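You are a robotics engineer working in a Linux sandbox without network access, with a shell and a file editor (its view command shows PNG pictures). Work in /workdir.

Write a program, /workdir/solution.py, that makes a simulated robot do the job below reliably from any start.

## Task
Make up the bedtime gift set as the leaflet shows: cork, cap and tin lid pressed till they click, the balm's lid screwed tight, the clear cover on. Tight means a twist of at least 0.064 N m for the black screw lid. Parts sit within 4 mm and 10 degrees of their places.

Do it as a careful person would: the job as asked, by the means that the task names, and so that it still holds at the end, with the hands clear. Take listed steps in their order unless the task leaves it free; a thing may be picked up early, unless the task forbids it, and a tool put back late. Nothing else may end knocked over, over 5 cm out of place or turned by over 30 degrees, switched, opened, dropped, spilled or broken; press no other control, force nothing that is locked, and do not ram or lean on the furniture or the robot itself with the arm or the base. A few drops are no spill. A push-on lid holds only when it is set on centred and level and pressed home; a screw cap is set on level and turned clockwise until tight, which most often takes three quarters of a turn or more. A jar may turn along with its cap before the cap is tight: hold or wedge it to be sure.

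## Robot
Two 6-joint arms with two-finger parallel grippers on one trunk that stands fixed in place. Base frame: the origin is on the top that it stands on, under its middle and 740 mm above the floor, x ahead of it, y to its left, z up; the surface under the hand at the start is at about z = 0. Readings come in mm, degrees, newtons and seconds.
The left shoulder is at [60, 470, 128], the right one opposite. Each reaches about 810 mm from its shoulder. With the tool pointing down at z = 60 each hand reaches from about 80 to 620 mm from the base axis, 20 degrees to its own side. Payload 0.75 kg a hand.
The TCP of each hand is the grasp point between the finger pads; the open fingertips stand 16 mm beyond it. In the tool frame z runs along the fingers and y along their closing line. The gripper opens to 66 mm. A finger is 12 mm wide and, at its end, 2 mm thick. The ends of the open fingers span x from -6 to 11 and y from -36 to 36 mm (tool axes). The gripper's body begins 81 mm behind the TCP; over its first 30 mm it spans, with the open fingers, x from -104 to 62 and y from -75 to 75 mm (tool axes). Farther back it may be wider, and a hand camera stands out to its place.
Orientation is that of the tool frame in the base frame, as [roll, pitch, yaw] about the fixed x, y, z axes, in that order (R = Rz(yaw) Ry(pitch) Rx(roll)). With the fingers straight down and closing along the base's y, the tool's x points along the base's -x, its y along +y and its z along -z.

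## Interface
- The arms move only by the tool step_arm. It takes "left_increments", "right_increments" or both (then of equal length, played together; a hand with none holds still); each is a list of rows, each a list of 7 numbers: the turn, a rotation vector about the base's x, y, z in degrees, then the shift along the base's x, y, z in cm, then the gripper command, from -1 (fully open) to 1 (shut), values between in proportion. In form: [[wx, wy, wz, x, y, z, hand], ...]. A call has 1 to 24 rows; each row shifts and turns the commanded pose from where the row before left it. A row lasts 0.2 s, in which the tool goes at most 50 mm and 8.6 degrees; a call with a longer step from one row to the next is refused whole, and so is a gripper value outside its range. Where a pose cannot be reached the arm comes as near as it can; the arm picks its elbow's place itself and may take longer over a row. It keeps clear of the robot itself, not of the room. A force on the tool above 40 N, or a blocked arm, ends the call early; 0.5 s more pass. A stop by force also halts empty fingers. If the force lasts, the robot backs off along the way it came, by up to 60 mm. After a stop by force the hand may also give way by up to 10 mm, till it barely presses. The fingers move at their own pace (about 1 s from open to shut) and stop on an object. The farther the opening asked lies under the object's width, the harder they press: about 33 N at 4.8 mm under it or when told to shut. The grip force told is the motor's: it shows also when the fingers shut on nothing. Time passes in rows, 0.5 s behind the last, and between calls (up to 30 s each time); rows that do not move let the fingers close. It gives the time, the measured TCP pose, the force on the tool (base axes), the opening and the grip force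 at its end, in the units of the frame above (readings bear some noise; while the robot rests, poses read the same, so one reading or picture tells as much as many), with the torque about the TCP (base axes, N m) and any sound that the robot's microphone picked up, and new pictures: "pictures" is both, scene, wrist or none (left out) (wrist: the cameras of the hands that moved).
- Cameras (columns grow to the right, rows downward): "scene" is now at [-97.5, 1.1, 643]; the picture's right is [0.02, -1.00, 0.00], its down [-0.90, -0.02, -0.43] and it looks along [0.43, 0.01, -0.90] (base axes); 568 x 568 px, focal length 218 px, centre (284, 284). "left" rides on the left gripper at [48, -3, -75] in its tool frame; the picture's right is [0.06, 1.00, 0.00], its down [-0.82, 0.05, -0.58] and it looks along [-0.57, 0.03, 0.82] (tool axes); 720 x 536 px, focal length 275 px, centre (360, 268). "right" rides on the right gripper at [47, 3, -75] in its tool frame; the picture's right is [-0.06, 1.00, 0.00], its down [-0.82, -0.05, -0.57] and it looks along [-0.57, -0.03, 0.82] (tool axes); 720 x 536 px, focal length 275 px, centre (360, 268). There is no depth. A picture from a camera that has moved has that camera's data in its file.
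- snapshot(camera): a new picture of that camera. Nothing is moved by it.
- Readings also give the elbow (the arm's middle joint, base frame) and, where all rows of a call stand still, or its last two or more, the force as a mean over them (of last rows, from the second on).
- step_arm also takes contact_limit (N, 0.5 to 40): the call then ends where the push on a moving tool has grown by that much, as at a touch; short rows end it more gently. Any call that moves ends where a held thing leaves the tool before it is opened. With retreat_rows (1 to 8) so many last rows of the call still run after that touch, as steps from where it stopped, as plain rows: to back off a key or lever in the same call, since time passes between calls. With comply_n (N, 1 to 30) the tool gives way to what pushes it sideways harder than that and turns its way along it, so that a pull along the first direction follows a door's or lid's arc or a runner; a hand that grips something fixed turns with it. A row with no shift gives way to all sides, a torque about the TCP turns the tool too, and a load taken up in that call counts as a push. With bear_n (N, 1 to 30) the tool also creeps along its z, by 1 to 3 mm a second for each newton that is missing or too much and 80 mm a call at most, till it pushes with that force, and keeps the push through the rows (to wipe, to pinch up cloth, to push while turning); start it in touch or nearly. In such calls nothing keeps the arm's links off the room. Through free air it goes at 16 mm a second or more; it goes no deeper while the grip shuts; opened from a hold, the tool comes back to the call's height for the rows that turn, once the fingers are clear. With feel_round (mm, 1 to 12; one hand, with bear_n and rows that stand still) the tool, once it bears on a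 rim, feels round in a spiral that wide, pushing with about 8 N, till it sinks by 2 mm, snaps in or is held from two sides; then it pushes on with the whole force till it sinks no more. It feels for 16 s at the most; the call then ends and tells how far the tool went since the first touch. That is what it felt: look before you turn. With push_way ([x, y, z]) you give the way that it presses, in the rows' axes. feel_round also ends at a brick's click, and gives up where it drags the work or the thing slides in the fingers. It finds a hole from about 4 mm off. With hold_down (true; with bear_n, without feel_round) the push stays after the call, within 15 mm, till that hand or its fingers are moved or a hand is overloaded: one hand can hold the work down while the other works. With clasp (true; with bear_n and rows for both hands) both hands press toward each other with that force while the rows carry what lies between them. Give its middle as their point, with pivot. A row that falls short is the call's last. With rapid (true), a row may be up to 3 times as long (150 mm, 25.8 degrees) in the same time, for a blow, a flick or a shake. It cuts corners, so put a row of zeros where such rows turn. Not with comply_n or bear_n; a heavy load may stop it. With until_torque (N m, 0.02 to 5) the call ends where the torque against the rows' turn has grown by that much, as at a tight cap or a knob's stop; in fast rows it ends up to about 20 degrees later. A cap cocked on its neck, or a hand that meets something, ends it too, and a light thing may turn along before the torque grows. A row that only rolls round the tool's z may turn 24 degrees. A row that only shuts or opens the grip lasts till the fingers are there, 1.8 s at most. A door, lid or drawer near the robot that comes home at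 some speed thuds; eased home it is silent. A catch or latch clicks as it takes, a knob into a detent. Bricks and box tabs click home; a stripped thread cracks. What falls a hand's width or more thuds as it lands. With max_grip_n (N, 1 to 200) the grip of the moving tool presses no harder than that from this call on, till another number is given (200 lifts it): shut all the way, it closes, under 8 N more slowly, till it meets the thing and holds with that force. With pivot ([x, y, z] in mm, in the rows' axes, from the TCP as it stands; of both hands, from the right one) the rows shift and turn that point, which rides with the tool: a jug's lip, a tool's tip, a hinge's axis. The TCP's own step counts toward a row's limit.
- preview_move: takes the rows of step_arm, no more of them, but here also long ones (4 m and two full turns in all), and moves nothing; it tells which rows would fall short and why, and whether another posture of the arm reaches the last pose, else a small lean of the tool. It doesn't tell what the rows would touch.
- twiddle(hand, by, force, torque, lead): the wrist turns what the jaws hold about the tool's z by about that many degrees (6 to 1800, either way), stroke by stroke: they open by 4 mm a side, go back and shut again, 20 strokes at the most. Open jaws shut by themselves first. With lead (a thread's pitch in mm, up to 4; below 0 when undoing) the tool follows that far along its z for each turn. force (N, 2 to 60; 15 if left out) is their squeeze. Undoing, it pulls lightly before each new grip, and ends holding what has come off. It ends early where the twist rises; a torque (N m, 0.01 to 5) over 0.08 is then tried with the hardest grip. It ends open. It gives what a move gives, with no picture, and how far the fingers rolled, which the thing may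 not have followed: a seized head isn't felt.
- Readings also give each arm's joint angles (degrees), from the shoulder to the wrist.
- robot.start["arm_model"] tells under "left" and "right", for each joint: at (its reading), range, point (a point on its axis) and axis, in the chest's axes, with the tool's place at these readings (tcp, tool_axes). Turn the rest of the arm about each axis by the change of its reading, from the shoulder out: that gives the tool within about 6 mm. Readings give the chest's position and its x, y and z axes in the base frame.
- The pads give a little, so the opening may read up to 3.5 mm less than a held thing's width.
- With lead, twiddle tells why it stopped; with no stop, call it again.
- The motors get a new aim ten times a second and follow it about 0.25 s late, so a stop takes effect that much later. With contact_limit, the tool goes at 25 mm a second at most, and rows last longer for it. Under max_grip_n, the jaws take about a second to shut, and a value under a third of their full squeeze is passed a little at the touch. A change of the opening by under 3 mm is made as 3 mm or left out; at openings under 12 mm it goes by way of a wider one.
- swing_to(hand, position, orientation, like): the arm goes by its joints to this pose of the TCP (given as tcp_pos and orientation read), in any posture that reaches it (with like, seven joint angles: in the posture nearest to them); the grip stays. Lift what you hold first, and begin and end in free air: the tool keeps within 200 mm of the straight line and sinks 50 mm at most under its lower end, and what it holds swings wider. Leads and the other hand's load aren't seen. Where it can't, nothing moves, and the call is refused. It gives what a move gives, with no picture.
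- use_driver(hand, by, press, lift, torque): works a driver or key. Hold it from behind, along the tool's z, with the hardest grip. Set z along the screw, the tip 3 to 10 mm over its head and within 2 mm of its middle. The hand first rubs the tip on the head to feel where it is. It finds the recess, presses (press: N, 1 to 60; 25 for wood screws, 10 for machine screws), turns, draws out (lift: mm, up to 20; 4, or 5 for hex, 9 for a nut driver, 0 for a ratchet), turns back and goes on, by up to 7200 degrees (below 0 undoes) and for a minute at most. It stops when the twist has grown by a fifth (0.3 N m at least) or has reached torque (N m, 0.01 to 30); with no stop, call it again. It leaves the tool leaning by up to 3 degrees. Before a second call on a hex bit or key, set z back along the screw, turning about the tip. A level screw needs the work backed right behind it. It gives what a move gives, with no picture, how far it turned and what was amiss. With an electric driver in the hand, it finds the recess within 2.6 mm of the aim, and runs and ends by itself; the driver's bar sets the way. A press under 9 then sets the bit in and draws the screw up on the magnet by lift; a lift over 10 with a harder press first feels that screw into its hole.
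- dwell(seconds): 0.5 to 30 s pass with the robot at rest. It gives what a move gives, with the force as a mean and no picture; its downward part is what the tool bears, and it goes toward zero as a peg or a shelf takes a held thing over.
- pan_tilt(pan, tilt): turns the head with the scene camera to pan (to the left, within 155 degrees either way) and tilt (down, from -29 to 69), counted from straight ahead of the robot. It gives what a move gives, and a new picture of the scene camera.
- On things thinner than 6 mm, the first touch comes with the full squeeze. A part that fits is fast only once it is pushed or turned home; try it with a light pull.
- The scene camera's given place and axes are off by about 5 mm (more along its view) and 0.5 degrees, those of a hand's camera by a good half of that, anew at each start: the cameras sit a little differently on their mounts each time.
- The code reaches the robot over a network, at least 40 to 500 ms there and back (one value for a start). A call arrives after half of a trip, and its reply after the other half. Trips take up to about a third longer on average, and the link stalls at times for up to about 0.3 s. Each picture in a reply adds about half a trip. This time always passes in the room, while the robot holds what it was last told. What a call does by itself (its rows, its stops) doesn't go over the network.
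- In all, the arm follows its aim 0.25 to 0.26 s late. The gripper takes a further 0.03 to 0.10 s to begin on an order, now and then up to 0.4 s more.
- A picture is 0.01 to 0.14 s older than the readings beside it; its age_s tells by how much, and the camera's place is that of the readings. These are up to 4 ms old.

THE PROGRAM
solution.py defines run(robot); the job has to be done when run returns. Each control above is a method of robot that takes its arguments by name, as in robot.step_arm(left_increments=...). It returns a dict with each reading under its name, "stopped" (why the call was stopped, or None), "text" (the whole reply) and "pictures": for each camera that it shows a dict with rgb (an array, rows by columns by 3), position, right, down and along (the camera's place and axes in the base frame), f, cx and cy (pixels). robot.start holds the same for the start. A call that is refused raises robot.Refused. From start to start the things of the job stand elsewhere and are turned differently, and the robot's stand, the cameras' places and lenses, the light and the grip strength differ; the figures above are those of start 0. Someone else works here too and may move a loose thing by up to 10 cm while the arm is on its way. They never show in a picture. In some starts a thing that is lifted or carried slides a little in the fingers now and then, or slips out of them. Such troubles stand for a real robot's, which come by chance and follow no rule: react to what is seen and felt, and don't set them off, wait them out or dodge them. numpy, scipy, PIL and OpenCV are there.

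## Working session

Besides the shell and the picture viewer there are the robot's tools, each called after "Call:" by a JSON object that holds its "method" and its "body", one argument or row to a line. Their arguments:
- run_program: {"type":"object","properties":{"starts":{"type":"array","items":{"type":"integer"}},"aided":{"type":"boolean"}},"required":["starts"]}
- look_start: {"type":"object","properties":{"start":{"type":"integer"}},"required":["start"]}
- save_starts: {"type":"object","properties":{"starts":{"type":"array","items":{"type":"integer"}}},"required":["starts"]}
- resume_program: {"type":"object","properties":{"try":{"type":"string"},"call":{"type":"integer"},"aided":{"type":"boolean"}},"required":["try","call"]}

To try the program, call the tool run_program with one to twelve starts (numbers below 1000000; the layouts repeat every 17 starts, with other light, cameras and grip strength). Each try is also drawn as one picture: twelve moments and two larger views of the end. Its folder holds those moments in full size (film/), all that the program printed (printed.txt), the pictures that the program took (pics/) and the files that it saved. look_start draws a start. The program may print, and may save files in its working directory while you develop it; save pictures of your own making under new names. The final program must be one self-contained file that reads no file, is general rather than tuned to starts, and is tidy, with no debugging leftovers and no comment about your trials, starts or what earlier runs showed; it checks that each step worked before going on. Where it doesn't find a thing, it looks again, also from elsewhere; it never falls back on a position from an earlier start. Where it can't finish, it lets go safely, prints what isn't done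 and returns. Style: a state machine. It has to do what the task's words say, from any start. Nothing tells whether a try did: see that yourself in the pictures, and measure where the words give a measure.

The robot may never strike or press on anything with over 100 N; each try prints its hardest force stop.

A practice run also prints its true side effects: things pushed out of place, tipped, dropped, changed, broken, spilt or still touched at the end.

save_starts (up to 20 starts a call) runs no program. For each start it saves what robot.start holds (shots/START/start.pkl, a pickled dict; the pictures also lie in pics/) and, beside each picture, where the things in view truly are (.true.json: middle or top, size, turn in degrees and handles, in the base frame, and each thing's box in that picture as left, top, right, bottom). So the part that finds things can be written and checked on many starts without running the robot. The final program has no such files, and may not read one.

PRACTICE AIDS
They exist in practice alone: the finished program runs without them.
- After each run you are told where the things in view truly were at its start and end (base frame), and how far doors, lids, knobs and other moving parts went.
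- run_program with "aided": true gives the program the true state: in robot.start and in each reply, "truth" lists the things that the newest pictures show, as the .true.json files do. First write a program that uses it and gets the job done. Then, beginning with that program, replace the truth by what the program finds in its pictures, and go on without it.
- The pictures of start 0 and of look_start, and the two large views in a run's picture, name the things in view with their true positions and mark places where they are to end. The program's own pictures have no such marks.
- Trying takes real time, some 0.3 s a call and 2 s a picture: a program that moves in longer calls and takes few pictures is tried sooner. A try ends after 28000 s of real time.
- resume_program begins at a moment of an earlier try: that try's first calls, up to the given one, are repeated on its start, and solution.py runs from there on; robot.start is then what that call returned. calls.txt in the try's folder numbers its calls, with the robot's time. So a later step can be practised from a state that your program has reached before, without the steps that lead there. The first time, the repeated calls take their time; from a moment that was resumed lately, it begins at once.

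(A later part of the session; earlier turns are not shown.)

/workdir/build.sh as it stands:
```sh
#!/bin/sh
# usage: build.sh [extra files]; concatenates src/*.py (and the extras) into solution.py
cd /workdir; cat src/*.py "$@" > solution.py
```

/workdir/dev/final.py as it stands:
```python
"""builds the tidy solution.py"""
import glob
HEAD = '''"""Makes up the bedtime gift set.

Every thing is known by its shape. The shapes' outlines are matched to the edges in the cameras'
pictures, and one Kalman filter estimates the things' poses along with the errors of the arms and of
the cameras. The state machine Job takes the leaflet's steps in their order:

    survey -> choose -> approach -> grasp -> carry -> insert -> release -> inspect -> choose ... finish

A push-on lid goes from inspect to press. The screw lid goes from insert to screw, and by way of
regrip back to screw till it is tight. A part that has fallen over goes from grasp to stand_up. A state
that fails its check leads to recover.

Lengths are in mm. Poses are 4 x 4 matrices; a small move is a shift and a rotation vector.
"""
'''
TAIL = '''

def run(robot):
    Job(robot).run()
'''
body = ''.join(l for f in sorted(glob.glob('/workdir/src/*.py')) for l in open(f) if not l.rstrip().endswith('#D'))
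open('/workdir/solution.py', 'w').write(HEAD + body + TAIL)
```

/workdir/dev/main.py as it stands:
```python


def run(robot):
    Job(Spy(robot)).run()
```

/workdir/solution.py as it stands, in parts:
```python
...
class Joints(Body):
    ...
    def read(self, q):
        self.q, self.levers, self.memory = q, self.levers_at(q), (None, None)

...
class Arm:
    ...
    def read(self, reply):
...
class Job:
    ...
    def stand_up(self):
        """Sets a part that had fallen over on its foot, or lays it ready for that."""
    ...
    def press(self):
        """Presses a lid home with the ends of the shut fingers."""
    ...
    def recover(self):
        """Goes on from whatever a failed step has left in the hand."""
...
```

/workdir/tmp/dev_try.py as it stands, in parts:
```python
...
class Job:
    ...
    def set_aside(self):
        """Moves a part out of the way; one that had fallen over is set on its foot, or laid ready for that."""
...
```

```bash
cd /workdir; rm -rf tmp/src_026; cp -r src tmp/src_026; cat src/i_job.py
```

```text
# ---------------------------------------------------------------- the job

ATTEMPTS = 7  # troubles that one part may bring before the job is given up
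TIGHT = 0.2  # N m beyond the wrist's friction: three times the twist that is asked for
THREAD = 480  # degrees that the screw lid runs freely at the least
TIP = (2.5, 0, 17.06)  # the end of the shut fingers, in the tool frame


class Job:
    """A state machine: each state does one thing, checks it, and names the next state."""

    def __init__(self, robot):
        self.robot = robot
        self.world = World(robot)
        self.to_do = list(FITS)
        self.arm = self.world.arms["left"]
        self.part = self.fit = self.plan = self.home = None
        self.shunned, self.troubles, self.detours, self.fast = [], 0, 0, False
        self.turned, self.twists = 0, [0.05, 0.05]

    def run(self):
        state = "survey"
        while state:
            trace_state(self, state)  #D
            try:
                state = getattr(self, state)()
            except (Trouble, self.robot.Refused, np.linalg.LinAlgError) as trouble:
                print(f"{state}: {trouble}")
                note("TROUBLE", state, trouble)  #D
                self.troubles += 1
                state = self.after_trouble()
        print("Not done: " + ", ".join(self.to_do) if self.to_do else "The gift set is made up.")

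    def after_trouble(self):
        if self.troubles < ATTEMPTS:
            return "recover"
        return "finish" if self.troubles < ATTEMPTS + 5 else None

    # ------------------------------------------------------------ states

    def survey(self):
        """Finds the boards, the box and every part, and with them the errors of the arms."""
        world = self.world
        for arm in world.arms.values():
            world.fit(arm.view(), arm.fingers, least=0.7)
        self.glance(self.robot.start, "box", *BOARDS)
        for arm in world.arms.values():
            world.scan(arm.view(), seek=False)
        for arm in world.arms.values():
            self.park(arm)
        for tilt in (60, 45):
            if not world.parts["leaflet"].trust:
                self.glance(self.robot.pan_tilt(pan=0, tilt=tilt), "leaflet", "box", *BOARDS)
        box = world.parts["box"]
        for board in [world.parts[name] for name in reversed(BOARDS) if world.parts[name].trust]:
            arm = self.nearest_idle(board.pose()[:2, 3])
            for spot in around(board, 55):
                self.look_over(arm, spot, 300)
            self.find(box)
            self.look_over(arm, box.pose()[:2, 3], 170)
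        for name in FITS:
            self.find(world.parts[name])
        return "choose"

    def choose(self):
        """Takes up the leaflet's next step."""
        if not self.to_do:
            return "finish"
        self.part, self.fit = self.world.parts[self.to_do[0]], FITS[self.to_do[0]]
        self.plan, self.shunned, self.fast = None, [], False
        self.troubles = self.detours = self.turned = 0
        return "approach"

    def approach(self):
        """Hovers over the part, and makes sure that it and its neighbours are where they were."""
        world = self.world
        for _ in range(4):
            self.find(world.parts["box"])
            self.plan = self.choose_grip(world.parts[self.to_do[0]])
            arm, part = self.arm, self.part = self.plan.arm, self.plan.part
            self.fit = FITS[part.name]
            self.take_turn(arm)
            arm.opening = self.plan.opening
            expected, stance = part.pose(), part.shape
            self.travel(arm, raised(expected @ self.plan.hold, self.clearing() + 20))
            there = part in world.scan(arm.view()) and part.shape is stance
            strayed = motion(part.pose(), expected)
            free = world.terrain(part).room(apply(part.pose() @ self.plan.hold, hand_points(arm.opening)))
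            if there and free and norm(strayed[:3]) < 15 and norm(strayed[3:]) < 0.2:
                return "grasp"
        raise Trouble(f"the {part.name} is not where it seems to be")

    def grasp(self):
        """Shuts the fingers on the part, lifts it a little and sees how it is held."""
        world, arm, part, fit, plan = self.world, self.arm, self.part, self.fit, self.plan
        self.close_in(self.clearing() - 14)
        self.reach_round()
        self.home, middle = part.pose(), shift(*plan.point)
        planned = inv(plan.hold) @ middle
        astray = gap(inv(arm.pose()) @ self.home @ middle, planned) * (1, 0, 1, 0, 1, 0)
        arm.set_fingers(0, fit.force)
        if fit.soft and not self.gripping():  # a gentle grip shuts slowly
            arm.play([], 24)
        note("closed", arm.width, "of", plan.width, "force", arm.squeeze)  #D
        if not self.gripping():
            raise Trouble(f"the fingers have missed the {part.name}")
        world.belief.put(part, arm.hand, nudge(planned, astray) @ inv(middle), doubt(0, 0))
        world.belief.loosen(part, self.in_fingers(0.9, 2.5 if self.large() else 0.4))
        arm.load, arm.sounds, self.turned = part, "", 0
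        arm.go(raised(arm.pose(), 25), 8, look=True)
        self.check_load(arm.view())
        note("in hand vs plan", deg6(motion(inv(part.value), plan.hold)), "width", arm.width)  #D
        if norm(motion(part.value @ middle, planned)[:3]) > 9 and self.troubles < 3:
            print(f"The {part.name} has slid in the fingers; it is taken anew.")
            self.troubles += 1
            self.put_back()
            return "approach"
        return "carry" if plan.spot is None else "set_aside"

    def set_aside(self):
        """Moves a part out of the way; one that had fallen over is set on its foot, or laid ready for that."""
        part = self.part
        if self.plan.stood:
            self.world.belief.put(part, self.arm.hand, part.value @ part.shape.lying, doubt(1, 1))
            part.shape = part.looks = SHAPES[part.name]
        self.home = self.plan.spot
        self.put_back()
        self.detours += 1
        return "approach" if self.detours < 2 * ATTEMPTS else "finish"

    def carry(self):
        """Brings the part over its place, and makes sure that the box is where it was."""
        arm, box = self.arm, self.world.parts["box"]
        for _ in range(3):
            self.find(box)
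            self.take_turn(arm)
            self.travel(arm, within_reach(arm, self.hand_for(self.fit.entry + 32)))
            view = arm.view()
            self.check_load(view)
            if self.check_host(view, on_plane(5, 2.5)):
                return "insert"
            box.trust = 0.0
        raise Trouble("the box is not where it seems to be")

    def insert(self):
        """Lowers the part into its place; where it catches, lifts it and aims anew."""
        arm, entry = self.arm, self.fit.entry
        for _ in range(5):
            self.line_up()
            self.lower(2 if self.fit.closure else entry - 3)
            for beyond in () if self.fit.closure else (3, 8):
                height = self.height()
                if 1.2 < height < entry - 3:
                    heights = np.linspace(height, -beyond, 2 + int(height / 2.5))[1:]
                    arm.follow([self.hand_for(h) for h in heights], look=True, free=False)
                    note("down", deg6(self.offset()), arm.reply[arm.side + "_force"])  #D
            view = arm.view()
            self.check_load(view)
            self.check_host(view, on_plane(2, 1))
            note("seen", deg6(self.offset()), "entry", entry, self.robot.told(self.part.name))  #D
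            if self.seated(6):
                return "screw" if self.fit.closure == "screw" else "release"
        raise Trouble(f"the {self.part.name} does not go into its place")

    def screw(self):
        """Turns the lid clockwise till the twist has risen or the wrist can turn no farther."""
        arm, stiff = self.arm, 0
        while not self.fast and arm.rolled() < 155:
            step = min(4 if stiff else 8 if self.turned >= THREAD else 24, 160 - arm.rolled())
            arm.roll(step)
            if not self.gripping():
                raise Trouble("the fingers have lost the screw lid")
            self.turned += step
            self.twists.append(arm.twist())
            friction = np.median(self.twists)
            stiff = stiff + 1 if arm.twist() > friction + TIGHT / 2 else 0
            note("SCREW", self.turned, "T", arm.twist(), "fr", friction, "Fz", arm.reply[arm.side + "_force"][2], "w", arm.width, self.robot.told("screw lid"), (self.robot.told("balm jar") or [0, 0])[1], (self.robot.told("box") or [0, 0])[1])  #D
            if arm.twist() > friction + TIGHT:
                arm.play([], 3)
                self.fast = arm.twist() > friction + 0.75 * TIGHT
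                note("SCREW held", arm.twist())  #D
            if stiff == 6:  # the box may be turning along
                arm.sink(self.part.pose()[:3, 3], 14)
        if self.fast and self.turned < 120:
            arm.roll(-self.turned - 15)
            self.fast, self.turned = False, 0
            raise Trouble("the screw lid is cocked on its neck")
        arm.bear(arm.q, self.part.pose()[:3, 3], 0)
        return "release"

    def regrip(self):
        """Takes hold of the screw lid anew, with the wrist turned back."""
        arm, part, plan = self.arm, self.part, self.plan
        if self.turned > 900:
            self.troubles = ATTEMPTS
            raise Trouble("the screw lid does not get tight")
        back = yaw_of(arm.pose()) + arm.rolled() + 110 - yaw_of(part.pose() @ plan.hold)
        plan.hold, arm.opening = turn("z", back) @ plan.hold, plan.opening
        self.travel(arm, raised(part.pose() @ plan.hold, 28))
        view = arm.view()
        self.check_host(view, on_plane(3, 1.5))
        self.world.fit(view, part)
        self.reach_round()
        arm.set_fingers(0)
        note("closed", arm.width, "force", arm.squeeze, "rolled", arm.rolled())  #D
        if not self.gripping() or arm.width > plan.width + 0.5:
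            raise Trouble("the fingers have missed the screw lid")
        arm.sink(part.pose()[:3, 3], 4)
        return "screw"

    def release(self):
        """Opens the fingers, with the part in its place."""
        self.let_go()
        self.suppose_seated()
        jolt = on_plane(3, 2.5) if self.large() else on_plane(1, 0.5)
        self.world.belief.loosen(self.world.parts["box"], jolt)
        return "inspect"

    def inspect(self):
        """Makes sure that the part sits in its place; if it seems not to, looks from other sides too."""
        world, arm, part, box = self.world, self.arm, self.part, self.world.parts["box"]
        if self.fit.closure == "press":
            self.fast = "snap" in arm.sounds
        for aside in (0, 40, -40):
            self.find(box)
            self.take_turn(arm)
            self.suppose_seated()
            x, y, top = apply(part.pose(), (0, 0, part.shape.height))
            over = within_reach(arm, raised(part.pose() @ self.plan.hold, self.clearing()))
            self.travel(arm, overlook(arm, (x, y + aside), top + 55) if aside else over)
            view = arm.view()
            box.trust *= self.check_host(view, on_plane(3, 1.5), least=0.35 if part.name == "cover" else 0.5)
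            there = box.trust and world.fit(view, part, doubt((3, 3, 9), (6, 7, 3 * bool(part.shape.period))))
            there = there and self.height() > -5.5  # any lower, it is the rim of the empty hole
            note("RESULT", part.name, there, deg6(self.offset()), self.robot.told(part.name), "box", self.robot.told("box"))  #D
            if there and self.seated():
                if self.fit.closure and not self.fast:
                    return "press" if self.fit.closure == "press" else "regrip"
                self.to_do.pop(0)
                return "choose"
        world.belief.hand_over(part, None)
        part.trust *= bool(there)
        raise Trouble(f"the {part.name} does not sit in its place")

    def press(self):
        """Presses a lid home with the ends of the shut fingers."""
        world, arm, part = self.world, self.arm, self.part
        facing = frame(arm.pose()[:3, :3]) @ shift(*-np.array(TIP))

        def top():
            return apply(part.pose(), (0, 0, part.shape.height))

        def over():
            return apply(arm.pose(), TIP) - top()

        arm.set_fingers(0)
        arm.go(shift(*top() + (0, 0, 7)) @ facing, 8, shake=3)
        for _ in range(4):
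            error = gap(shift(*top() + (0, 0, 5)) @ facing, arm.pose())
            note("tip err", deg6(error))  #D
            if norm(error[:2]) < 1.5:
                break
            arm.correct(error)
        for _ in range(3):
            if arm.lag(top()) < 2.5:
                arm.sink(top(), max(0, over()[2]) + 3)
        touching = arm.q
        note("touch", over(), arm.lag(top()), arm.reply[arm.side + "_force"])  #D
        with suppress(Trouble):  # a stop by force ends the push
            for force in (3, 5.5, 8, 10, 12, 14, 16, 19):
                if "snap" not in arm.sounds:
                    touching = touching - 0.7 * arm.turns_for(np.r_[over()[:2], 0, 0, 0, 0])
                    arm.bear(touching, top(), force)
                    note("press", force, over(), arm.reply[arm.side + "_force"], self.robot.told(part.name))  #D
        arm.bear(touching, top(), 0)
        world.belief.loosen(part, doubt((0.5, 0.5, 2), (1, 1, 0)))
        world.belief.loosen(world.parts["box"], on_plane(1, 0.5))
        arm.go(raised(arm.pose(), 15), 8)
        arm.opening = self.plan.opening
        if "snap" not in arm.sounds:
            raise Trouble(f"the {part.name} has not clicked")
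        return "inspect"

    def recover(self):
        """Goes on from whatever a failed step has left in the hand."""
        world, arm, part = self.world, self.arm, self.part
        if not part:
            return "survey"
        arm.play([], 1)
        if arm.load and self.turned:
            return "release"
        if arm.load and not self.gripping():
            part.may_have_fallen()
            if self.plan.spot is None and norm(self.offset()[:2]) < 25:
                return "release"
            world.stand(part, upright(*part.pose()[:2, 3], 0))
            part.trust, part.looks, arm.load = 0.0, part.shape, None
        if arm.load and self.troubles % 2 and self.plan.spot is None:
            return "carry"
        self.free_hand()
        if part.parent:
            return "inspect"
        self.shunned += [self.plan] if self.plan else []
        return "approach"

    def finish(self):
        """Takes the empty hands clear of the work."""
        self.free_hand()
        for arm in self.world.arms.values():
            self.park(arm)
        return None

    # ------------------------------------------------------------ looking

    def glance(self, reply, *names):
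        """Seeks large things in a picture of the scene camera."""
        world = self.world
        view = world.scene(reply)
        for part in [world.parts[name] for name in names if not world.parts[name].trust]:
            world.search(view, [part])
            if part.trust:
                world.belief.loosen(part, on_plane(3, 1.5))
                part.trust = FOUND

    def nearest_idle(self, spot):
        idle = [arm for arm in self.world.arms.values() if not arm.load]
        return min(idle, key=lambda arm: norm(arm.chain.shoulder[:2] - spot))

    def look_over(self, arm, spot, height):
        self.take_turn(arm)
        arm.opening = WIDEST
        self.travel(arm, overlook(arm, spot, height))
        view = arm.view()
        self.world.fit(view, arm.fingers, least=0.7)
        self.world.scan(view)

    def find(self, part):
        """Looks from ever farther afield until the part shows."""
        last = around(part, 0) + around(part, 70) if part.value is not None else []
        places = [spot for other in self.world.present() if other.name in FLATS for spot in around(other, 80)]
        table = [np.array((x, y)) for y in (450, 150, -150, -450) for x in (200, 400)]
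        for looks, spot in enumerate(last + last + places + table):
            if part.trust:
                return
            if last and looks == len(last):
                part.may_have_fallen()
            self.look_over(self.nearest_idle(spot), spot, 240)
        if not part.trust:
            self.troubles += 3
            raise Trouble(f"the {part.name} is not to be seen")

    def check_host(self, view, wider, least=0.45):
        """Updates the box and what bears the part in it; tells whether the box is there."""
        world, host = self.world, self.world.parts[self.fit.host]
        there = world.fit(view, world.parts["box"], wider, least=least, slack=0.3 if host.parent else 0.1)
        foam = world.parts["foam"]
        if foam.parent and foam is not self.part:
            world.belief.loosen(foam, on_plane(0.3, 0.15))
            there = world.fit(view, foam, least=0.6) or there
        if host.name not in FLATS:
            world.belief.loosen(host, on_plane(0.3, 0.15 * bool(host.shape.period)))
            world.fit(view, host)
        return there is not False

    def check_load(self, view):
        """Updates where the part sits in the fingers."""
        world, part = self.world, self.part
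        if not self.gripping():
            raise Trouble(f"the {part.name} has slipped out")
        if self.fit.soft:
            if self.large():
                world.belief.loosen(part, self.in_fingers(2.5, 4))
            across = shift(*self.fit.point) @ turn("z", 0 if self.large() else yaw_of(self.plan.hold))
            world.fit_squash(view, part, across, self.arm.width / self.plan.width)
        world.belief.loosen(part, self.in_fingers(0.15, 0.2 if self.large() else 0.03))
        world.fit(view, part, self.in_fingers(3.5, 4 if self.large() else 0), self.in_fingers(7, 14))

    # ------------------------------------------------------------ moving

    def travel(self, arm, goal, look=True):
        arm.follow(route(self.world, arm, goal), look)
        if arm.adrift:
            arm.anchor()

    def parking(self, arm):
        x, y, _ = arm.chain.shoulder
        return overlook(arm, (x + 270, y - 70 * np.sign(y)), 260)

    def park(self, arm):
        if norm(arm.pose()[:3, 3] - self.parking(arm)[:3, 3]) > 40 or arm.adrift:
            self.travel(arm, self.parking(arm), look=False)

    def take_turn(self, arm):
        """Gets the other arm out of this one's way."""
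        for other in self.world.arms.values():
            if other is not arm:
                self.park(other)

    def choose_grip(self, part):
        """A plan for the part; if a closer look shows no room for the hand either, for a neighbour."""
        for last_look in (False, True):
            self.find(part)
            where = part.pose()[:3, 3]
            arms = sorted(self.world.arms.values(), key=lambda a: norm(a.chain.shoulder - where))
            planners = [plan_transfer if part.shape.lying is None else plan_righting] + [plan_clearing] * last_look
            for planner, arm in product(planners, arms):
                plan = planner(self.world, arm, part, self.shunned)
                if plan:
                    return plan
            self.look_over(arms[0], where[:2], 170)
        raise Trouble(f"no grip on the {part.name} leaves room for the hand")

    def close_in(self, height):
        """Lowers the open fingers to that height over their hold, and makes sure that the part is there."""
        arm, part = self.arm, self.part
        arm.go(raised(part.pose() @ self.plan.hold, height), 12, look=True)
        if self.world.fit(arm.view(), part, on_plane(3, 3), least=0.36) is False:
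            part.trust *= bool(part.parent)
            raise Trouble(f"the {part.name} is not between the fingers")

    def reach_round(self):
        """Lowers the open fingers round the part."""
        arm, part, hold = self.arm, self.part, self.plan.hold
        self.close_in(0.5)
        for left in range(4, -1, -1):
            error = gap(part.pose() @ hold, arm.pose())
            miss = norm(error[:3] * (1, 1, 1 if self.fit.closure else 0.5))
            note("grip err", deg6(error), arm.reply[arm.side + "_force"])  #D
            if miss < 1.7 or not left:
                break
            if miss > 9 or (left < 3 and miss > 4):
                raise Trouble(f"the fingers do not get round the {part.name}")
            arm.correct(0.75 * error)

    def line_up(self):
        """Brings the part just over its place, so that the shoulder's arc leads into it."""
        arm, part, entry = self.arm, self.part, self.fit.entry
        watched = self.large() and not self.fit.soft
        allowed = 2.2 if len(self.fit.way) > 1 else 0.85
        if self.height() > entry + 20:
            arm.go(self.hand_for(entry + 14), 7)
        elif self.height() < entry + 8:
            arm.go(raised(arm.pose(), entry + 12 - self.height()), 7)
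        arm.go(self.hand_for(entry + 4.5), 4, look=True, shake=self.shake())
        for attempt in range(7):
            if attempt < 2 or watched:
                view = arm.view()
                self.check_load(view)
                self.check_host(view, on_plane(2, 1))
            error, point = gap(self.target(entry), part.pose()), part.pose()[:3, 3]
            over, arc = -error[2], arm.rates(point)[:3, SHOULDER]
            error[:2] += over * arc[:2] / arc[2]
            error[5] *= bool(part.shape.period)
            note("hover", deg6(error), "over", over)  #D
            astray = norm(error[:2]) + abs(error[5]) * part.shape.radius * 0.7
            if not 1.0 < over < 9 or astray > 3.3 + allowed:
                arm.go(self.hand_for(entry + 11), 4)
                arm.go(self.hand_for(entry + 4.5), 4, look=attempt < 1 or watched, shake=self.shake())
            elif astray > allowed:
                arm.trim(point, error, self.shake(), look=attempt < 1 or watched)
            else:
                return

    def lower(self, height):
        """Sinks the part to that height over its place, and wiggles it where something bears it."""
        arm = self.arm
        for _ in range(5):
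            point = self.part.pose()[:3, 3]
            left, lag = self.height() - height, max(0, arm.lag(point))
            if left < 0 or lag > 9:
                return
            arm.sink(point, min(left + 2.5 + lag / 2, 13 - lag), self.shake() * (lag > 3.5))
            note("sunk", left, "lag", lag, arm.lag(point), deg6(self.offset()), arm.reply[arm.side + "_force"])  #D

    def let_go(self):
        arm, part = self.arm, self.part
        arm.ease(part.pose()[:3, 3])
        self.world.belief.hand_over(part, None)
        part.looks, arm.load = part.shape, None
        arm.set_fingers(self.plan.width + 9)

    def suppose_seated(self):
        part, fit = self.part, self.fit
        self.world.belief.put(part, self.world.parts[fit.host], fit.place @ turn("z", self.plan.spin),
                              doubt((0.6, 0.6, 0.8 + bool(fit.closure)), (1, 1, 1.5 * bool(part.shape.period))))

    def put_back(self):
        """Sets the part down at its home, or straight down if the arm cannot get there."""
        arm, part = self.arm, self.part
        away = gap(part.pose(), self.home)
        try:
            if norm(away[:2]) > 10 or norm(away[3:]) > 0.3:
                self.travel(arm, raised(self.home, 12) @ inv(part.value), look=False)
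        except Trouble:
            if not self.gripping():
                raise
            under = apply(part.pose(), underside(part.shape))
            self.home, part.trust = raised(part.pose(), -self.world.terrain(part).headroom(under, 2)), 0.0
        with suppress(Trouble):  # it may touch down early
            arm.go(raised(self.home, -2) @ inv(part.value), 4, free=False)
        self.let_go()
        self.world.belief.put(part, None, self.home, doubt((3, 3, 0.5), (0.3, 0.3, 3)))
        arm.go(raised(arm.pose(), 35), 12)

    def free_hand(self):
        """Lets go of whatever the fingers hold, where it is safe."""
        if self.arm.load and self.turned:
            self.let_go()
        elif self.arm.load:
            self.put_back()
        elif self.plan:
            self.arm.set_fingers(max(self.arm.width, self.plan.opening))

    # ------------------------------------------------------------ measures

    def seat(self):
        return self.world.parts[self.fit.host].pose() @ self.fit.place @ turn("z", self.plan.spin)

    def target(self, height):
        """The part's pose when it is so high over its place."""
        return raised(self.seat() @ self.fit.sidestep(height), height)

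    def hand_for(self, height):
        return self.target(height) @ inv(self.part.value)

    def offset(self):
        return gap(self.part.pose(), self.seat())

    def height(self):
        return self.offset()[2]

    def seated(self, leeway=0.0):
        """Whether the part is in its place; a lid that is not yet fast may stand proud."""
        offset = self.offset()
        proud = self.fit.entry - 2.5 if self.fit.closure and not self.fast else 3.0
        slant = 2 + leeway / 2 if self.large() else 8
        return norm(offset[:2]) < 3.5 + leeway and offset[2] < proud and np.degrees(norm(offset[3:5])) < slant

    def clearing(self):
        """How far the hand has to rise from its hold to be well clear of the part."""
        return self.part.shape.height - self.plan.point[2] + 32

    def large(self):
        return self.part.shape.radius > 50

    def shake(self):
        return 1.5 if self.large() else 3.0

    def gripping(self):
        arm, width = self.arm, self.plan.width
        return arm.squeeze > 3.5 and (4 if self.fit.soft else width - 6) < arm.width < width + 5

    def in_fingers(self, mm, degrees):
        """The doubt of the held part's pose, if it may have slid and turned so much in the fingers."""
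        A = adjoint(inv(self.part.value) @ shift(PAD, 0, self.fit.depth))
        return A @ doubt((mm, 0.6 * mm, mm), (0.6 * degrees, degrees, 0.6 * degrees)) @ A.T


def around(part, apart):
    """The part's middle, or two spots so far before and behind it."""
    return [part.pose()[:2, 3] + (x, 0) for x in sorted({-apart, apart})]
```

```bash
cd /workdir; cat src/g_world.py src/h_plan.py
```

```text
# ---------------------------------------------------------------- keeping track of the things

FOUND, SURE = 0.5, 0.85  # levels of trust
FLATS = {"packaging board": BOARD_TOP, "goods board": BOARD_TOP, "box": FLOOR, "foam": FOAM_TOP}
BOARDS = ("packaging board", "goods board")


def on_plane(mm, degrees):
    return doubt((mm, mm, 0), (0, 0, degrees))


def covers(part, points, margin=0):
    """Which points lie over or under the part, grown by the margin."""
    local = apply(inv(part.pose()), points)[..., :2]
    if not part.shape.period:
        return np.linalg.norm(local, axis=-1) < part.shape.radius + margin
    return (np.abs(local) < part.shape.corners[:, :2].max(0) + margin).all(-1)


def rides_on(body, other):
    return body.parent is not None and (body.parent is other or rides_on(body.parent, other))


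def weight(match):
    """How far a match counts as a find: less if much of the thing is hidden."""
    return match.merit * min(1, 0.55 + 0.6 * match.seen)


class World:
    def __init__(self, robot):
        self.robot = robot
        self.belief = Belief()
        self.arms = {side: Arm(robot, side, self.belief) for side in ("left", "right")}
        self.head = Body()
        self.parts = {name: Part(name, SHAPES[name]) for name in TINTS}

    def present(self):
        return [part for part in self.parts.values() if part.trust]

    def scene(self, reply):
        picture = reply["pictures"]["scene"]
        self.belief.put(self.head, None, camera_pose(picture), doubt((5, 5, 8), 0.5))
        return View(picture, self.head)

    def blockers(self, view, *left_out):
        eye = view.camera.pose()
        things = [part for part in self.present() if part.name not in BOARDS]
        things += [arm.fingers for arm in self.arms.values()]
        return ([(thing.looks, inv(thing.pose()) @ eye) for thing in things if thing not in left_out]
                + [(arm.base if arm.camera is view.camera else arm.links, eye) for arm in self.arms.values()])

    def laden(self, part):
        """The part and all that rides on it, and their shape as a whole."""
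        group = [part] + [other for other in self.present() if rides_on(other, part)]
        if len(group) == 1:
            return group, part.looks
        shapes = [member.looks.mapped(inv(part.pose()) @ member.pose()) for member in group]
        return group, Shape([solid for shape in shapes for solid in shape.solids],
                            [shape.marks for shape in shapes], 360)

    def match(self, view, part, extra=0):
        pose, covariance = self.belief.guess(part, view.camera)
        group, shape = self.laden(part) if part.name == "box" else ([part], part.looks)
        return view.match(shape, pose, covariance + extra, self.blockers(view, *group))

    def accept(self, view, part, match, slack=0.1):
        unsure = doubt(4, 1.2) if part.name in BOARDS else doubt(slack, slack)  # their twin edges deceive
        temper = np.linalg.inv(np.eye(6) + match.information @ unsure)
        self.belief.observe(part, view.camera, match.pose, temper @ match.information, temper @ match.pull)

    def fit(self, view, part, *doubts, least=0.45, slack=0.1):
        """Updates the part's pose from the view, allowing for the doubts if that fits better.

        Tells whether the part was there, or None if too little of it is in sight.
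        """
        best, extra = self.match(view, part), 0
        for wider in doubts:
            if best.merit < 0.8 and best.seen > 0.2:
                match = self.match(view, part, wider)
                if match.merit * min(1, match.seen / best.seen + 0.1) > best.merit + 0.15:
                    best, extra = match, wider
        good = best.support > least and best.seen > 0.12
        trace_fit(self, view, part, best, extra, good, least)  #D
        if good:
            self.belief.loosen(part, extra)
            self.accept(view, part, best, slack)
            return True
        return False if best.seen > 0.45 else None

    def fit_squash(self, view, part, axes, scale):
        """Finds how much a held part is narrowed and sheared along the y of these axes."""
        def merit(guess):
            part.looks = part.shape.squashed(axes, *guess)
            return self.match(view, part).merit

        best = max((np.array([scale, shear]) for shear in np.linspace(-0.2, 0.2, 9)), key=merit)
        for step in (0.02, 0.01, 0.005):
            best = max(best + step * np.array([(0, 0), (1, 0), (-1, 0), (0, 1), (0, -1)]), key=merit)
        note("squash", best, "guess", scale)  #D
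        part.looks = part.shape.squashed(axes, *best)

    def scan(self, view, seek=True):
        """Checks the loose things near the camera, the clearest first, and seeks the doubtful ones."""
        eye = view.camera.pose()[:3, 3]
        near = [part for part in self.present() if not part.parent and part.name != "leaflet"
                and norm(part.pose()[:3, 3] - eye) < 520]
        for part in near:
            self.belief.loosen(part, on_plane(0.2, 0.1 * bool(part.shape.period)))
        for part in [part for part in near if not self.fit(view, part, least=0.72, slack=0.2)]:
            there = self.fit(view, part, on_plane(5, 4), least=0.4 if part.name == "box" else 0.45, slack=0.3)
            if there is False:
                part.trust = 0.0
            if not there:
                near.remove(part)
        for part in near:
            part.trust += 0.3 * (part.shape.lying is None)  # a fallen part may be taken end for end
        self.search(view, [part for part in self.parts.values()
                           if seek and part.trust < SURE and not part.parent and part.name != "leaflet"])
        return near

    def search(self, view, parts):
        """Seeks the parts all over the view; a better find replaces a doubtful one."""
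        for group in ([p for p in parts if p.shape.radius > 50], [p for p in parts if p.shape.radius <= 50]):
            finds = {part: self.best_place(view, part) for part in group}
            while finds:
                part = max(finds, key=lambda p: weight(finds[p][0]))
                match, place, stance = finds.pop(part)
                if weight(match) > max(FOUND, part.trust):
                    part.shape = part.looks = stance
                    self.stand(part, place)
                    self.accept(view, part, match, 0.3)
                    part.trust = weight(match)
                    for other, (_, spot, _) in finds.items():
                        if spot is not None and norm(spot[:2, 3] - place[:2, 3]) < 40 + part.shape.radius:
                            finds[other] = self.best_place(view, other)

    def best_place(self, view, part):
        """The best match of the part in the view, with its place and its stance.

        A lying shape can borrow the straight edges of other things, so it has to win by a margin.
        """
        finds = [(*self.locate(view, part, stance), stance) for stance in part.stances]
        return max([find for find in finds if weight(find[0]) > FOUND] or finds,
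                   key=lambda find: weight(find[0]) - 0.15 * (find[2].lying is not None))

    def locate(self, view, part, stance):
        group, whole = self.laden(part)
        shape, blockers = stance if len(group) == 1 else whole, self.blockers(view, *group)
        half = 45 if part.name == "leaflet" else shape.period / 2
        yaws = np.arange(-half, half, max(3, 300 / shape.radius)) if half else [0]
        tints = TINTS[part.name] if len(group) == 1 else (("purple", "pink"), 0.15)
        if shape.lying is not None:
            tints = tints[0][:1], 0.5
        spread_of = np.sqrt(self.belief.guess(view.camera, None)[1].diagonal())
        tilt = 0.3 + np.degrees(spread_of[3:].max())
        level = doubt((30, 30, 0.5 + spread_of[:3].max()), (tilt, tilt, 20))
        base, best, place = inv(view.camera.pose()), Match(None), None
        for pose in view.sweep(shape, tints, self.spots(view, group), yaws, blockers):
            loose = view.narrowed(shape, base @ pose, level + self.askew(part, shape, pose), 2.5)
            match = view.match(shape, base @ pose, loose, blockers)
            if match.seen > 0.35 and weight(match) > weight(best):
                best, place = match, pose
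        trace_search(self, view, part, best)  #D
        return best, place

    def spots(self, view, group):
        """The free places in view where the group's first part could stand."""
        size = group[0].shape.radius
        others = [other for other in self.present() if other not in group]
        flats = [other for other in others if other.name in FLATS and group[0].name not in BOARDS
                 and other.shape.radius > size]
        levels = [0] + [flat.pose()[2, 3] + FLATS[flat.name] for flat in flats]
        found = []
        for level in {round(level) for level in levels}:
            spots = view.floor(level, 3 if size < 50 else 4)
            under = np.array([np.ones(len(spots))] + [covers(flat, spots) for flat in flats])
            found.append(spots[np.round((under.T * levels).max(1)) == level])
        spots = np.vstack(found)
        spots = spots[(np.abs(spots[:, :2] - (350, 0)) < (350 if size > 200 else 280, 600)).all(1)]
        if self.parts["box"] in flats:  # its walls look like the sides of a purple thing
            spots = spots[covers(self.parts["box"], spots, -28) | ~covers(self.parts["box"], spots, 9)]
        if self.parts["foam"] in flats:  # an empty hole looks like a dark lid
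            for hole in apply(self.parts["foam"].pose(), np.array([(*hole, 0) for hole in HOLES.values()])):
                spots = spots[np.linalg.norm((spots - hole)[:, :2], axis=1) > 14]
        for other in others:
            if other not in flats and (group[0].name in BOARDS) <= (other.name in BOARDS):
                spots = spots[~covers(other, spots)]
        return spots

    def stand(self, part, pose):
        """Sets the part down; one without a front is taken to face the way the goods board does."""
        board = self.parts["goods board"]
        if board.trust and not part.shape.period:
            pose = pose @ turn("z", yaw_of(board.pose()))
        level = doubt((30, 30, 0.4), (0.1, 0.1, 20 * bool(part.shape.period)))
        self.belief.put(part, None, pose, level + self.askew(part, part.shape, pose))

    def askew(self, part, shape, pose):
        """The added doubt of a fallen part's pose, if it lies across the edge of another thing."""
        under = (covers(other, apply(pose, shape.corners)) for other in self.present() if other is not part)
        across = shape.lying is not None and any(0 < points.mean() < 1 for points in under)
        return doubt((0, 0, 4), (0, 7, 0)) * across

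    def free_spots(self, terrain, radius):
        """Level places of that radius on the table or on a board, with room round them."""
        boards = [self.parts[name] for name in BOARDS if self.parts[name].trust]
        for x, y in np.mgrid[155:471:30, -450:451:30].reshape(2, -1).T:
            ring = circle(radius, 0, x, y, n=12)
            level = BOARD_TOP * any(covers(board, ring).all() for board in boards)
            cramped = any(norm(arm.chain.shoulder[:2] - (x, y)) < 190 for arm in self.arms.values())
            if not cramped and terrain.headroom(np.vstack([ring, (x, y, 0)]), 12) + level >= 0:
                yield np.array([x, y, level])

    def terrain(self, *left_out):
        solids = [apply(part.pose(), solid.corners) for part in self.parts.values()
                  if part.value is not None and part not in left_out for solid in part.shape.bulk]
        return Terrain(solids + [solid.corners for arm in self.arms.values() for solid in arm.base.solids])


class Terrain:
    """The height of whatever stands on the table, on a grid."""

    CELL, CORNER = 2.0, np.array([-200.0, -800.0])

    def __init__(self, solids):
        self.maps = {0: np.zeros((800, 550), np.float32)}
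        for corners in sorted(solids, key=lambda c: c[:, 2].max()):
            outline = cv2.convexHull(np.int32((corners[:, :2] - self.CORNER) / self.CELL * 16))
            cv2.fillConvexPoly(self.maps[0], outline, float(corners[:, 2].max()), shift=4)

    def headroom(self, points, margin):
        """How far the points stay above everything within that margin of them."""
        if margin not in self.maps:
            cells = 2 * round(margin / self.CELL) + 1
            disc = cv2.getStructuringElement(cv2.MORPH_ELLIPSE, (cells, cells))
            self.maps[margin] = cv2.dilate(self.maps[0], disc)
        x, y = np.clip(np.round((points[:, :2] - self.CORNER) / self.CELL), 0, (549, 799)).astype(int).T
        return (points[:, 2] - self.maps[margin][y, x]).min()

    def room(self, points):
        """The widest of a few margins that the points keep; 0 if they keep none."""
        return max([0] + [m for m in (2, 4, 8, 12) if self.headroom(points, m) > min(m, 2)])


def between(a, b, count):
    return np.linspace(np.array(a, float), np.array(b, float), count)


@lru_cache(maxsize=None)
def hand_points(opening):
    """Points on the underside of a hand, in the tool frame."""
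    rails = [between(a, b, 12) for a, b in (
        ((7, 0, 17), (19, 6, -45)), ((7, 2.3, 17), (19, 29, -45)),
        ((-2, 0, 17), (-25, 6, -45)), ((-2, 2.3, 17), (-25, 29, -45)))]
    finger = np.vstack(rails + [[(x, y, -55) for x in (-25, 0, 22) for y in (15, 30, 40)]])
    finger = finger + (0, opening / 2, 0)
    body = [(x, y, -81) for x in np.linspace(-104, 62, 12) for y in np.linspace(-75, 75, 11)]
    camera = [(x, y, -70) for x in (37, 57) for y in (-12, 12)]
    wrist = [circle(r, z, n=12) for r, z in ((65, -125), (55, -170), (55, -215))]
    return np.vstack([finger, finger * (1, -1, 1), body, camera, *wrist])


# ---------------------------------------------------------------- choosing grips and ways

PAD = 2.3  # the middle of the finger pads, along the tool's x
TRUNK = 75  # how far a leaning hand keeps from the robot's middle
ALL_ROUND = range(-180, 180, 15)
SQUARE = (0, 90, 180, -90)


class Fit:
    """Where a part belongs, and how it is held on its way there.

    It ends at place on its host, which it first meets entry mm above that. The fingers close on
    the point, depth mm beyond the TCP, with at most force newtons; widths gives the part's width for
    each yaw that the hand may have. closure names the state that makes a lid fast. way lists heights
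    over the place, each with the part's shift along its x and its tilt about its y there.
    """

    def __init__(self, host, place, entry, point, widths, depth=10.0, force=HARDEST, closure=None,
                 way=((0, 0, 0),)):
        self.host, self.place, self.entry = host, shift(*place), entry
        self.point, self.depth, self.force = point, depth, force
        self.widths = widths if isinstance(widths, dict) else dict.fromkeys(ALL_ROUND, widths)
        self.soft, self.closure, self.way = force < HARDEST, closure, np.array(way)

    def sidestep(self, height):
        aside, tilt = (np.interp(height, self.way[:, 0], column) for column in self.way.T[1:])
        return shift(aside, 0, 0) @ turn("y", tilt)


def in_foam(name, height, widths):
    return Fit("foam", (*HOLES[name], 0), FOAM_TOP, (0, 0, height), widths)


def on_top(host, place, entry, height, width, closure="press", **options):
    return Fit(host, (0, 0, place), entry, (0, 0, height), width, 12.5, closure=closure, **options)


# The leaflet's steps, in their order.
FITS = {
    # Its near edge goes in first and is drawn against the wall, which squares it.
    "foam": Fit("box", (0, 0, FLOOR), BOX_TOP - FLOOR + 9, (32.5, 31.5, 10.5), {2.5: 24.7, -177.5: 24.7},
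                force=12, way=((0, -3, 0), (15, -4, -3), (27, -3, -8), (30, 4, -8))),
    "salts jar": in_foam("salts jar", 36, 42),
    "mist bottle": in_foam("mist bottle", 48, 32),
    "candle tin": in_foam("candle tin", 32, 50),
    "tin lid": on_top("candle tin", 40, 8, 7.5, 52),
    "spray cap": on_top("mist bottle", 70, 12.3, 13, 25),
    "cork": on_top("salts jar", 56.7, 7.3, 14, 35, force=11),
    "balm jar": in_foam("balm jar", 31, dict.fromkeys(SQUARE, 36)),
    "tea caddy": in_foam("tea caddy", 42, {0: 28, 180: 28, 90: 40, -90: 40}),
    "screw lid": on_top("balm jar", 37.2, 7.3, 7.5, 34, "screw"),
    "green roll-on": in_foam("green roll-on", 52, 21.5),
    "purple roll-on": in_foam("purple roll-on", 52, 21.5),
    "cover": Fit("box", (0, 0, FLOOR), BOX_TOP - FLOOR, (0, 0, 110.5), {90: 20, -90: 20}),
}


def raised(pose, height):
    return shift(0, 0, height) @ pose


def underside(shape):
    """Points that stand for the shape when it is carried over other things."""
    low, high = shape.corners.min(0), shape.corners.max(0)
    if shape.radius < 40:
        return shape.corners
    return np.array([(x, y, 0) for x in np.linspace(low[0], high[0], 9)
                     for y in np.linspace(low[1], high[1], 13)])


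class Plan:
    """How a part is taken.

    hold is the hand's pose on the part, with the fingers closing on the point. spin is the part's yaw
    in its place. A part that is in the way or has fallen over is taken to the spot instead; stood tells
    that it is set back on its foot there.
    """

    def __init__(self, arm, part, hold, point, width, spin=0.0, spot=None, stood=False):
        self.arm, self.part, self.hold, self.point, self.width = arm, part, hold, point, width
        self.spin, self.spot, self.stood = spin, spot, stood
        self.opening = opening_for(width)


def opening_for(width):
    return min(width + 17, WIDEST)


def tried(shunned, arm, hold):
    """How often about this hold has gone wrong."""
    return sum(plan.arm is arm and norm(motion(hold, plan.hold)[3:]) < 0.3 for plan in shunned)


def plan_transfer(world, arm, part, shunned, spot=None):
    """This arm's best way to bring the part to its place, or to the spot; None if there is none."""
    fit = FITS[part.name]
    terrain = world.terrain(part)
    seat = world.parts[fit.host].pose() @ fit.place if spot is None else spot
    turning = fit.closure == "screw"
    options = []
    for yaw, width in fit.widths.items():
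        for lean in (0,) if turning else (0, 7, 14, 21, 28, 35, -7, -14, -21, -28):
            hold = (upright(*fit.point, yaw) @ turn("y", -lean) @ DOWN
                    @ shift(0 if turning else -PAD, 0, -fit.depth))
            pick = part.pose() @ hold
            at_pick = terrain.room(apply(pick, hand_points(opening_for(width))))
            if not at_pick or arm.chain.stretch(raised(pick, 90)) > 0.985:
                continue
            failures = tried(shunned, arm, hold)
            for spin in wrap(np.arange(0, 360, part.shape.period or 15)) if spot is None else (0,):
                place = seat @ turn("z", spin) @ hold
                stretch = arm.chain.stretch(raised(place, min(fit.entry, 28) + 40))
                at_place = stretch < 0.985 and terrain.room(apply(place, hand_points(width + 8)))
                if at_place:
                    label_astray = (fit.host == "foam") * (5 * (spin != 0) + abs(spin) / 45)
                    cost = (abs(lean) / 7 + 12 / at_pick + 12 / at_place + 60 * max(0, stretch - 0.94)
                            + 0.7 * (awkward(arm, pick) + awkward(arm, place)) + label_astray + 3 * failures)
                    options.append((cost, pick, place, Plan(arm, part, hold, fit.point, width, spin, spot)))
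    for _, pick, place, plan in sorted(options, key=lambda option: option[0])[:80]:
        if all(arm.solve(pose, margin=10) is not None for pose in (pick, place)):
            note("plan", arm.side, part.name, "cost", _, "yaw", yaw_of(pick @ DOWN), yaw_of(place @ DOWN), "lean", tilt_of(pick @ DOWN), "spin", plan.spin, "stretch", arm.chain.stretch(place))  #D
            return plan
    return None


def plan_clearing(world, arm, crowded, shunned):
    """A way to set one of the crowded part's neighbours farther off; None if there is none."""
    def apart(position):
        return norm(position[:2] - crowded.pose()[:2, 3])

    near = [part for part in world.present() if part.name in FITS and part is not crowded and not part.parent
            and part.shape.lying is None and part.shape.radius < 50 and apart(part.pose()[:, 3]) < 115]
    for part in sorted(near, key=lambda p: apart(p.pose()[:, 3]) - p.shape.height / 2):
        spots = [spot for spot in world.free_spots(world.terrain(part), 40) if apart(spot) > 140]
        for spot in sorted(spots, key=lambda at: norm(at - part.pose()[:3, 3]))[:9:2]:
            plan = plan_transfer(world, arm, part, shunned, upright(*spot, yaw_of(part.pose())))
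            if plan:
                return plan
    return None


def plan_righting(world, arm, part, shunned):
    """A way to take a fallen part aslant and stand it on a free spot; None if there is none.

    If the hand cannot lean far enough where the part lies, the plan first lays it where the hand can:
    taken by its sides wherever they are free, or else by its ends.
    """
    terrain, lying = world.terrain(part), part.shape.lying
    neck, (length, width, _) = apply(lying, FITS[part.name].point), np.ptp(part.shape.corners, axis=0)
    spots = sorted(world.free_spots(terrain, part.shape.radius), key=lambda at: norm(at - arm.chain.shoulder))
    spots = [upright(*spot, facing) for spot in spots[:48:2] for facing in range(0, 360, 30)]

    def hold_at(point, yaw, lean):
        return upright(*point, yaw) @ turn("y", lean) @ DOWN @ shift(-PAD, 0, -12)

    def strain(pose, across):
        """Grows with a tight place and a twisted wrist; infinite where the hand cannot go."""
        points = apply(pose, hand_points(opening_for(across)))
        room = terrain.room(points) * (np.linalg.norm(points[:, :2], axis=1).min() > TRUNK)
        q = arm.solve(pose, margin=10) if room and arm.chain.stretch(raised(pose, 120)) < 0.985 else None
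        if q is None or q[4] < 0.35 or abs(q[3]) > 1.1:
            return np.inf
        return 12 / room + 3 * abs(q[3]) + abs(q[ROLL]) / 3

    def best(point, across, holds, stood):
        options = []
        for hold in (hold_at(point, yaw, lean) for yaw, lean in holds):
            at_pick = strain(part.pose() @ hold, across) + 3 * tried(shunned, arm, hold)
            for spot in spots if at_pick < np.inf else ():
                cost = at_pick + strain(spot @ inv(lying) @ hold if stood else spot @ hold, across)
                options.append((cost, Plan(arm, part, hold, point, across, spot=spot, stood=stood)))
        cost, plan = min(options, key=lambda option: option[0], default=(np.inf, None))
        if cost < np.inf: note("righting", arm.side, stood, cost, point, across, deg6(gap(plan.spot, np.eye(4))), tilt_of(plan.hold @ DOWN), np.degrees(arm.solve(part.pose() @ plan.hold)), np.degrees(arm.solve(plan.spot @ (inv(lying) if stood else np.eye(4)) @ plan.hold)))  #D
        return plan if cost < np.inf else None

    plan = best(neck, width, [(yaw, sign * lean) for yaw, sign in ((0, 1), (180, -1)) for lean in (30, 38, 46)], True)
    if not plan:
        ease = [strain(spot @ hold_at(neck, 180, -38), width) for spot in spots]
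        spots = [spot for spot, cost in zip(spots, ease) if cost < max(4, min(ease) + 1)]
    grips = [(x, width, (0, 180)) for x in (neck[0], 0, -neck[0])] + [(0, length, (90, -90))]
    for x, across, yaws in grips:
        if not plan and across < WIDEST - 5:
            plan = best((x, 0, neck[2]), across, [(yaw, lean) for yaw in yaws for lean in range(-45, 46, 15)], False)
    return plan


def awkward(arm, pose):
    """0 with the hand's camera on the side of the shoulder, 2 with it on the far side."""
    out = pose[:2, 3] - arm.chain.shoulder[:2]
    return 1 + pose[:2, 0] @ out / norm(out) / max(norm(pose[:2, 0]), 0.3)


def overlook(arm, spot, height):
    """A pose from which the hand's camera sees that spot."""
    x, y = out = np.asarray(spot[:2]) - arm.chain.shoulder[:2]
    at = arm.chain.shoulder[:2] + out * np.clip(norm(out), 230, 540) / norm(out)
    return within_reach(arm, upright(*at, height, np.degrees(np.arctan2(y, x))) @ DOWN)


def within_reach(arm, pose):
    """The pose, with the fingers leaning outward if the arm is too short otherwise."""
    out = np.r_[pose[:2, 3] - arm.chain.shoulder[:2], 0]
    lean = np.r_[0, 0, 0, np.cross(out, (0, 0, 1)) / norm(out) * np.radians(2)]
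    for _ in range(25):
        if arm.chain.stretch(pose) < 0.988:
            break
        pose = nudge(pose, lean)
    return pose


def route(world, arm, goal):
    """Poses that lead up, over everything in the way and down to the goal."""
    start, end = arm.pose(), arm.solve(goal)
    if end is None:
        raise Trouble(f"the {arm.side} arm cannot reach where it has to go")
    first, last = (q + arm.joints.error_at(q) for q in (arm.q, end))
    way = gap(goal, start)
    turned = max(norm(way[3:]), abs((last - first)[[0, 5]] @ (1, -1)) if abs(last[5] - first[5]) > 2 else 0)
    count = int(max(norm(way[:2]) / 36, np.degrees(turned) / 7)) + 1
    shares = np.array([0] + eased(count))
    poses = [frame(arm.chain.forward(first + (last - first) * s)[0][:3, :3], start[:3, 3] + way[:3] * s)
             for s in shares]
    points = hand_points(round(max(arm.width, arm.opening)))
    if arm.load:
        points = np.vstack([points, apply(arm.load.value, underside(arm.load.shape))])
    terrain = world.terrain(arm.load)
    needed = np.array([p[2, 3] + max(0, 16 - terrain.headroom(apply(p, points), 18)) for p in poses])
    heights = np.minimum(np.maximum.accumulate(needed), np.maximum.accumulate(needed[::-1])[::-1])
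    padded = np.pad(heights, 1, mode="edge")
    heights = np.maximum(heights, np.maximum(padded[:-2], padded[2:]) - 12)
    heights = np.max(heights[:, None] - 30 * np.abs(np.subtract.outer(*[np.arange(len(poses))] * 2)), axis=0)
    over = [within_reach(arm, raised(p, h - p[2, 3])) for p, h in zip(poses, heights)]
    up = arm.line(start, over[0], 22) if heights[0] > start[2, 3] + 2 else []
    down = arm.line(over[-1], goal, 22) if heights[-1] > goal[2, 3] + 2 else [goal]
    return up + over[1:] + down
```

```bash
cd /workdir; python3 - <<'E'
s=open('dev/final.py').read()
old='''A push-on lid goes from inspect to press. The screw lid goes from insert to screw, and by way of
regrip back to screw till it is tight. A part that has fallen over goes from grasp to stand_up. A state
that fails its check leads to recover.
'''
new='''A push-on lid goes from inspect to press. The screw lid goes from insert to screw, and by way of
regrip back to screw till it is tight. A part that has fallen over, or is in the way of one that has,
goes from grasp to set_aside. A state that fails its check leads to recover.
'''
assert old in s
open('dev/final.py','w').write(s.replace(old,new))
E
./build.sh dev/trace.py dev/main.py; time python3 dev/fake.py 3 2>&1 | tail -15; python3 dev/final.py; wc solution.py; awk 'length>120' solution.py | wc -l; awk '{ if (length>m) m=length } END {print m}' solution.py; grep -n "note(\|trace_\|told(\|truth\|open(\|pickle" solution.py; python3 -m pyflakes solution.py 2>&1 | head
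```

```text
The gift set is made up.
3 sim 616 cpu 11 calls 289
 2054 11831 97105 solution.py
0
118
python3.13: No module named pyflakes
real	0m9.880s
user	0m11.396s
sys	0m0.104s
```

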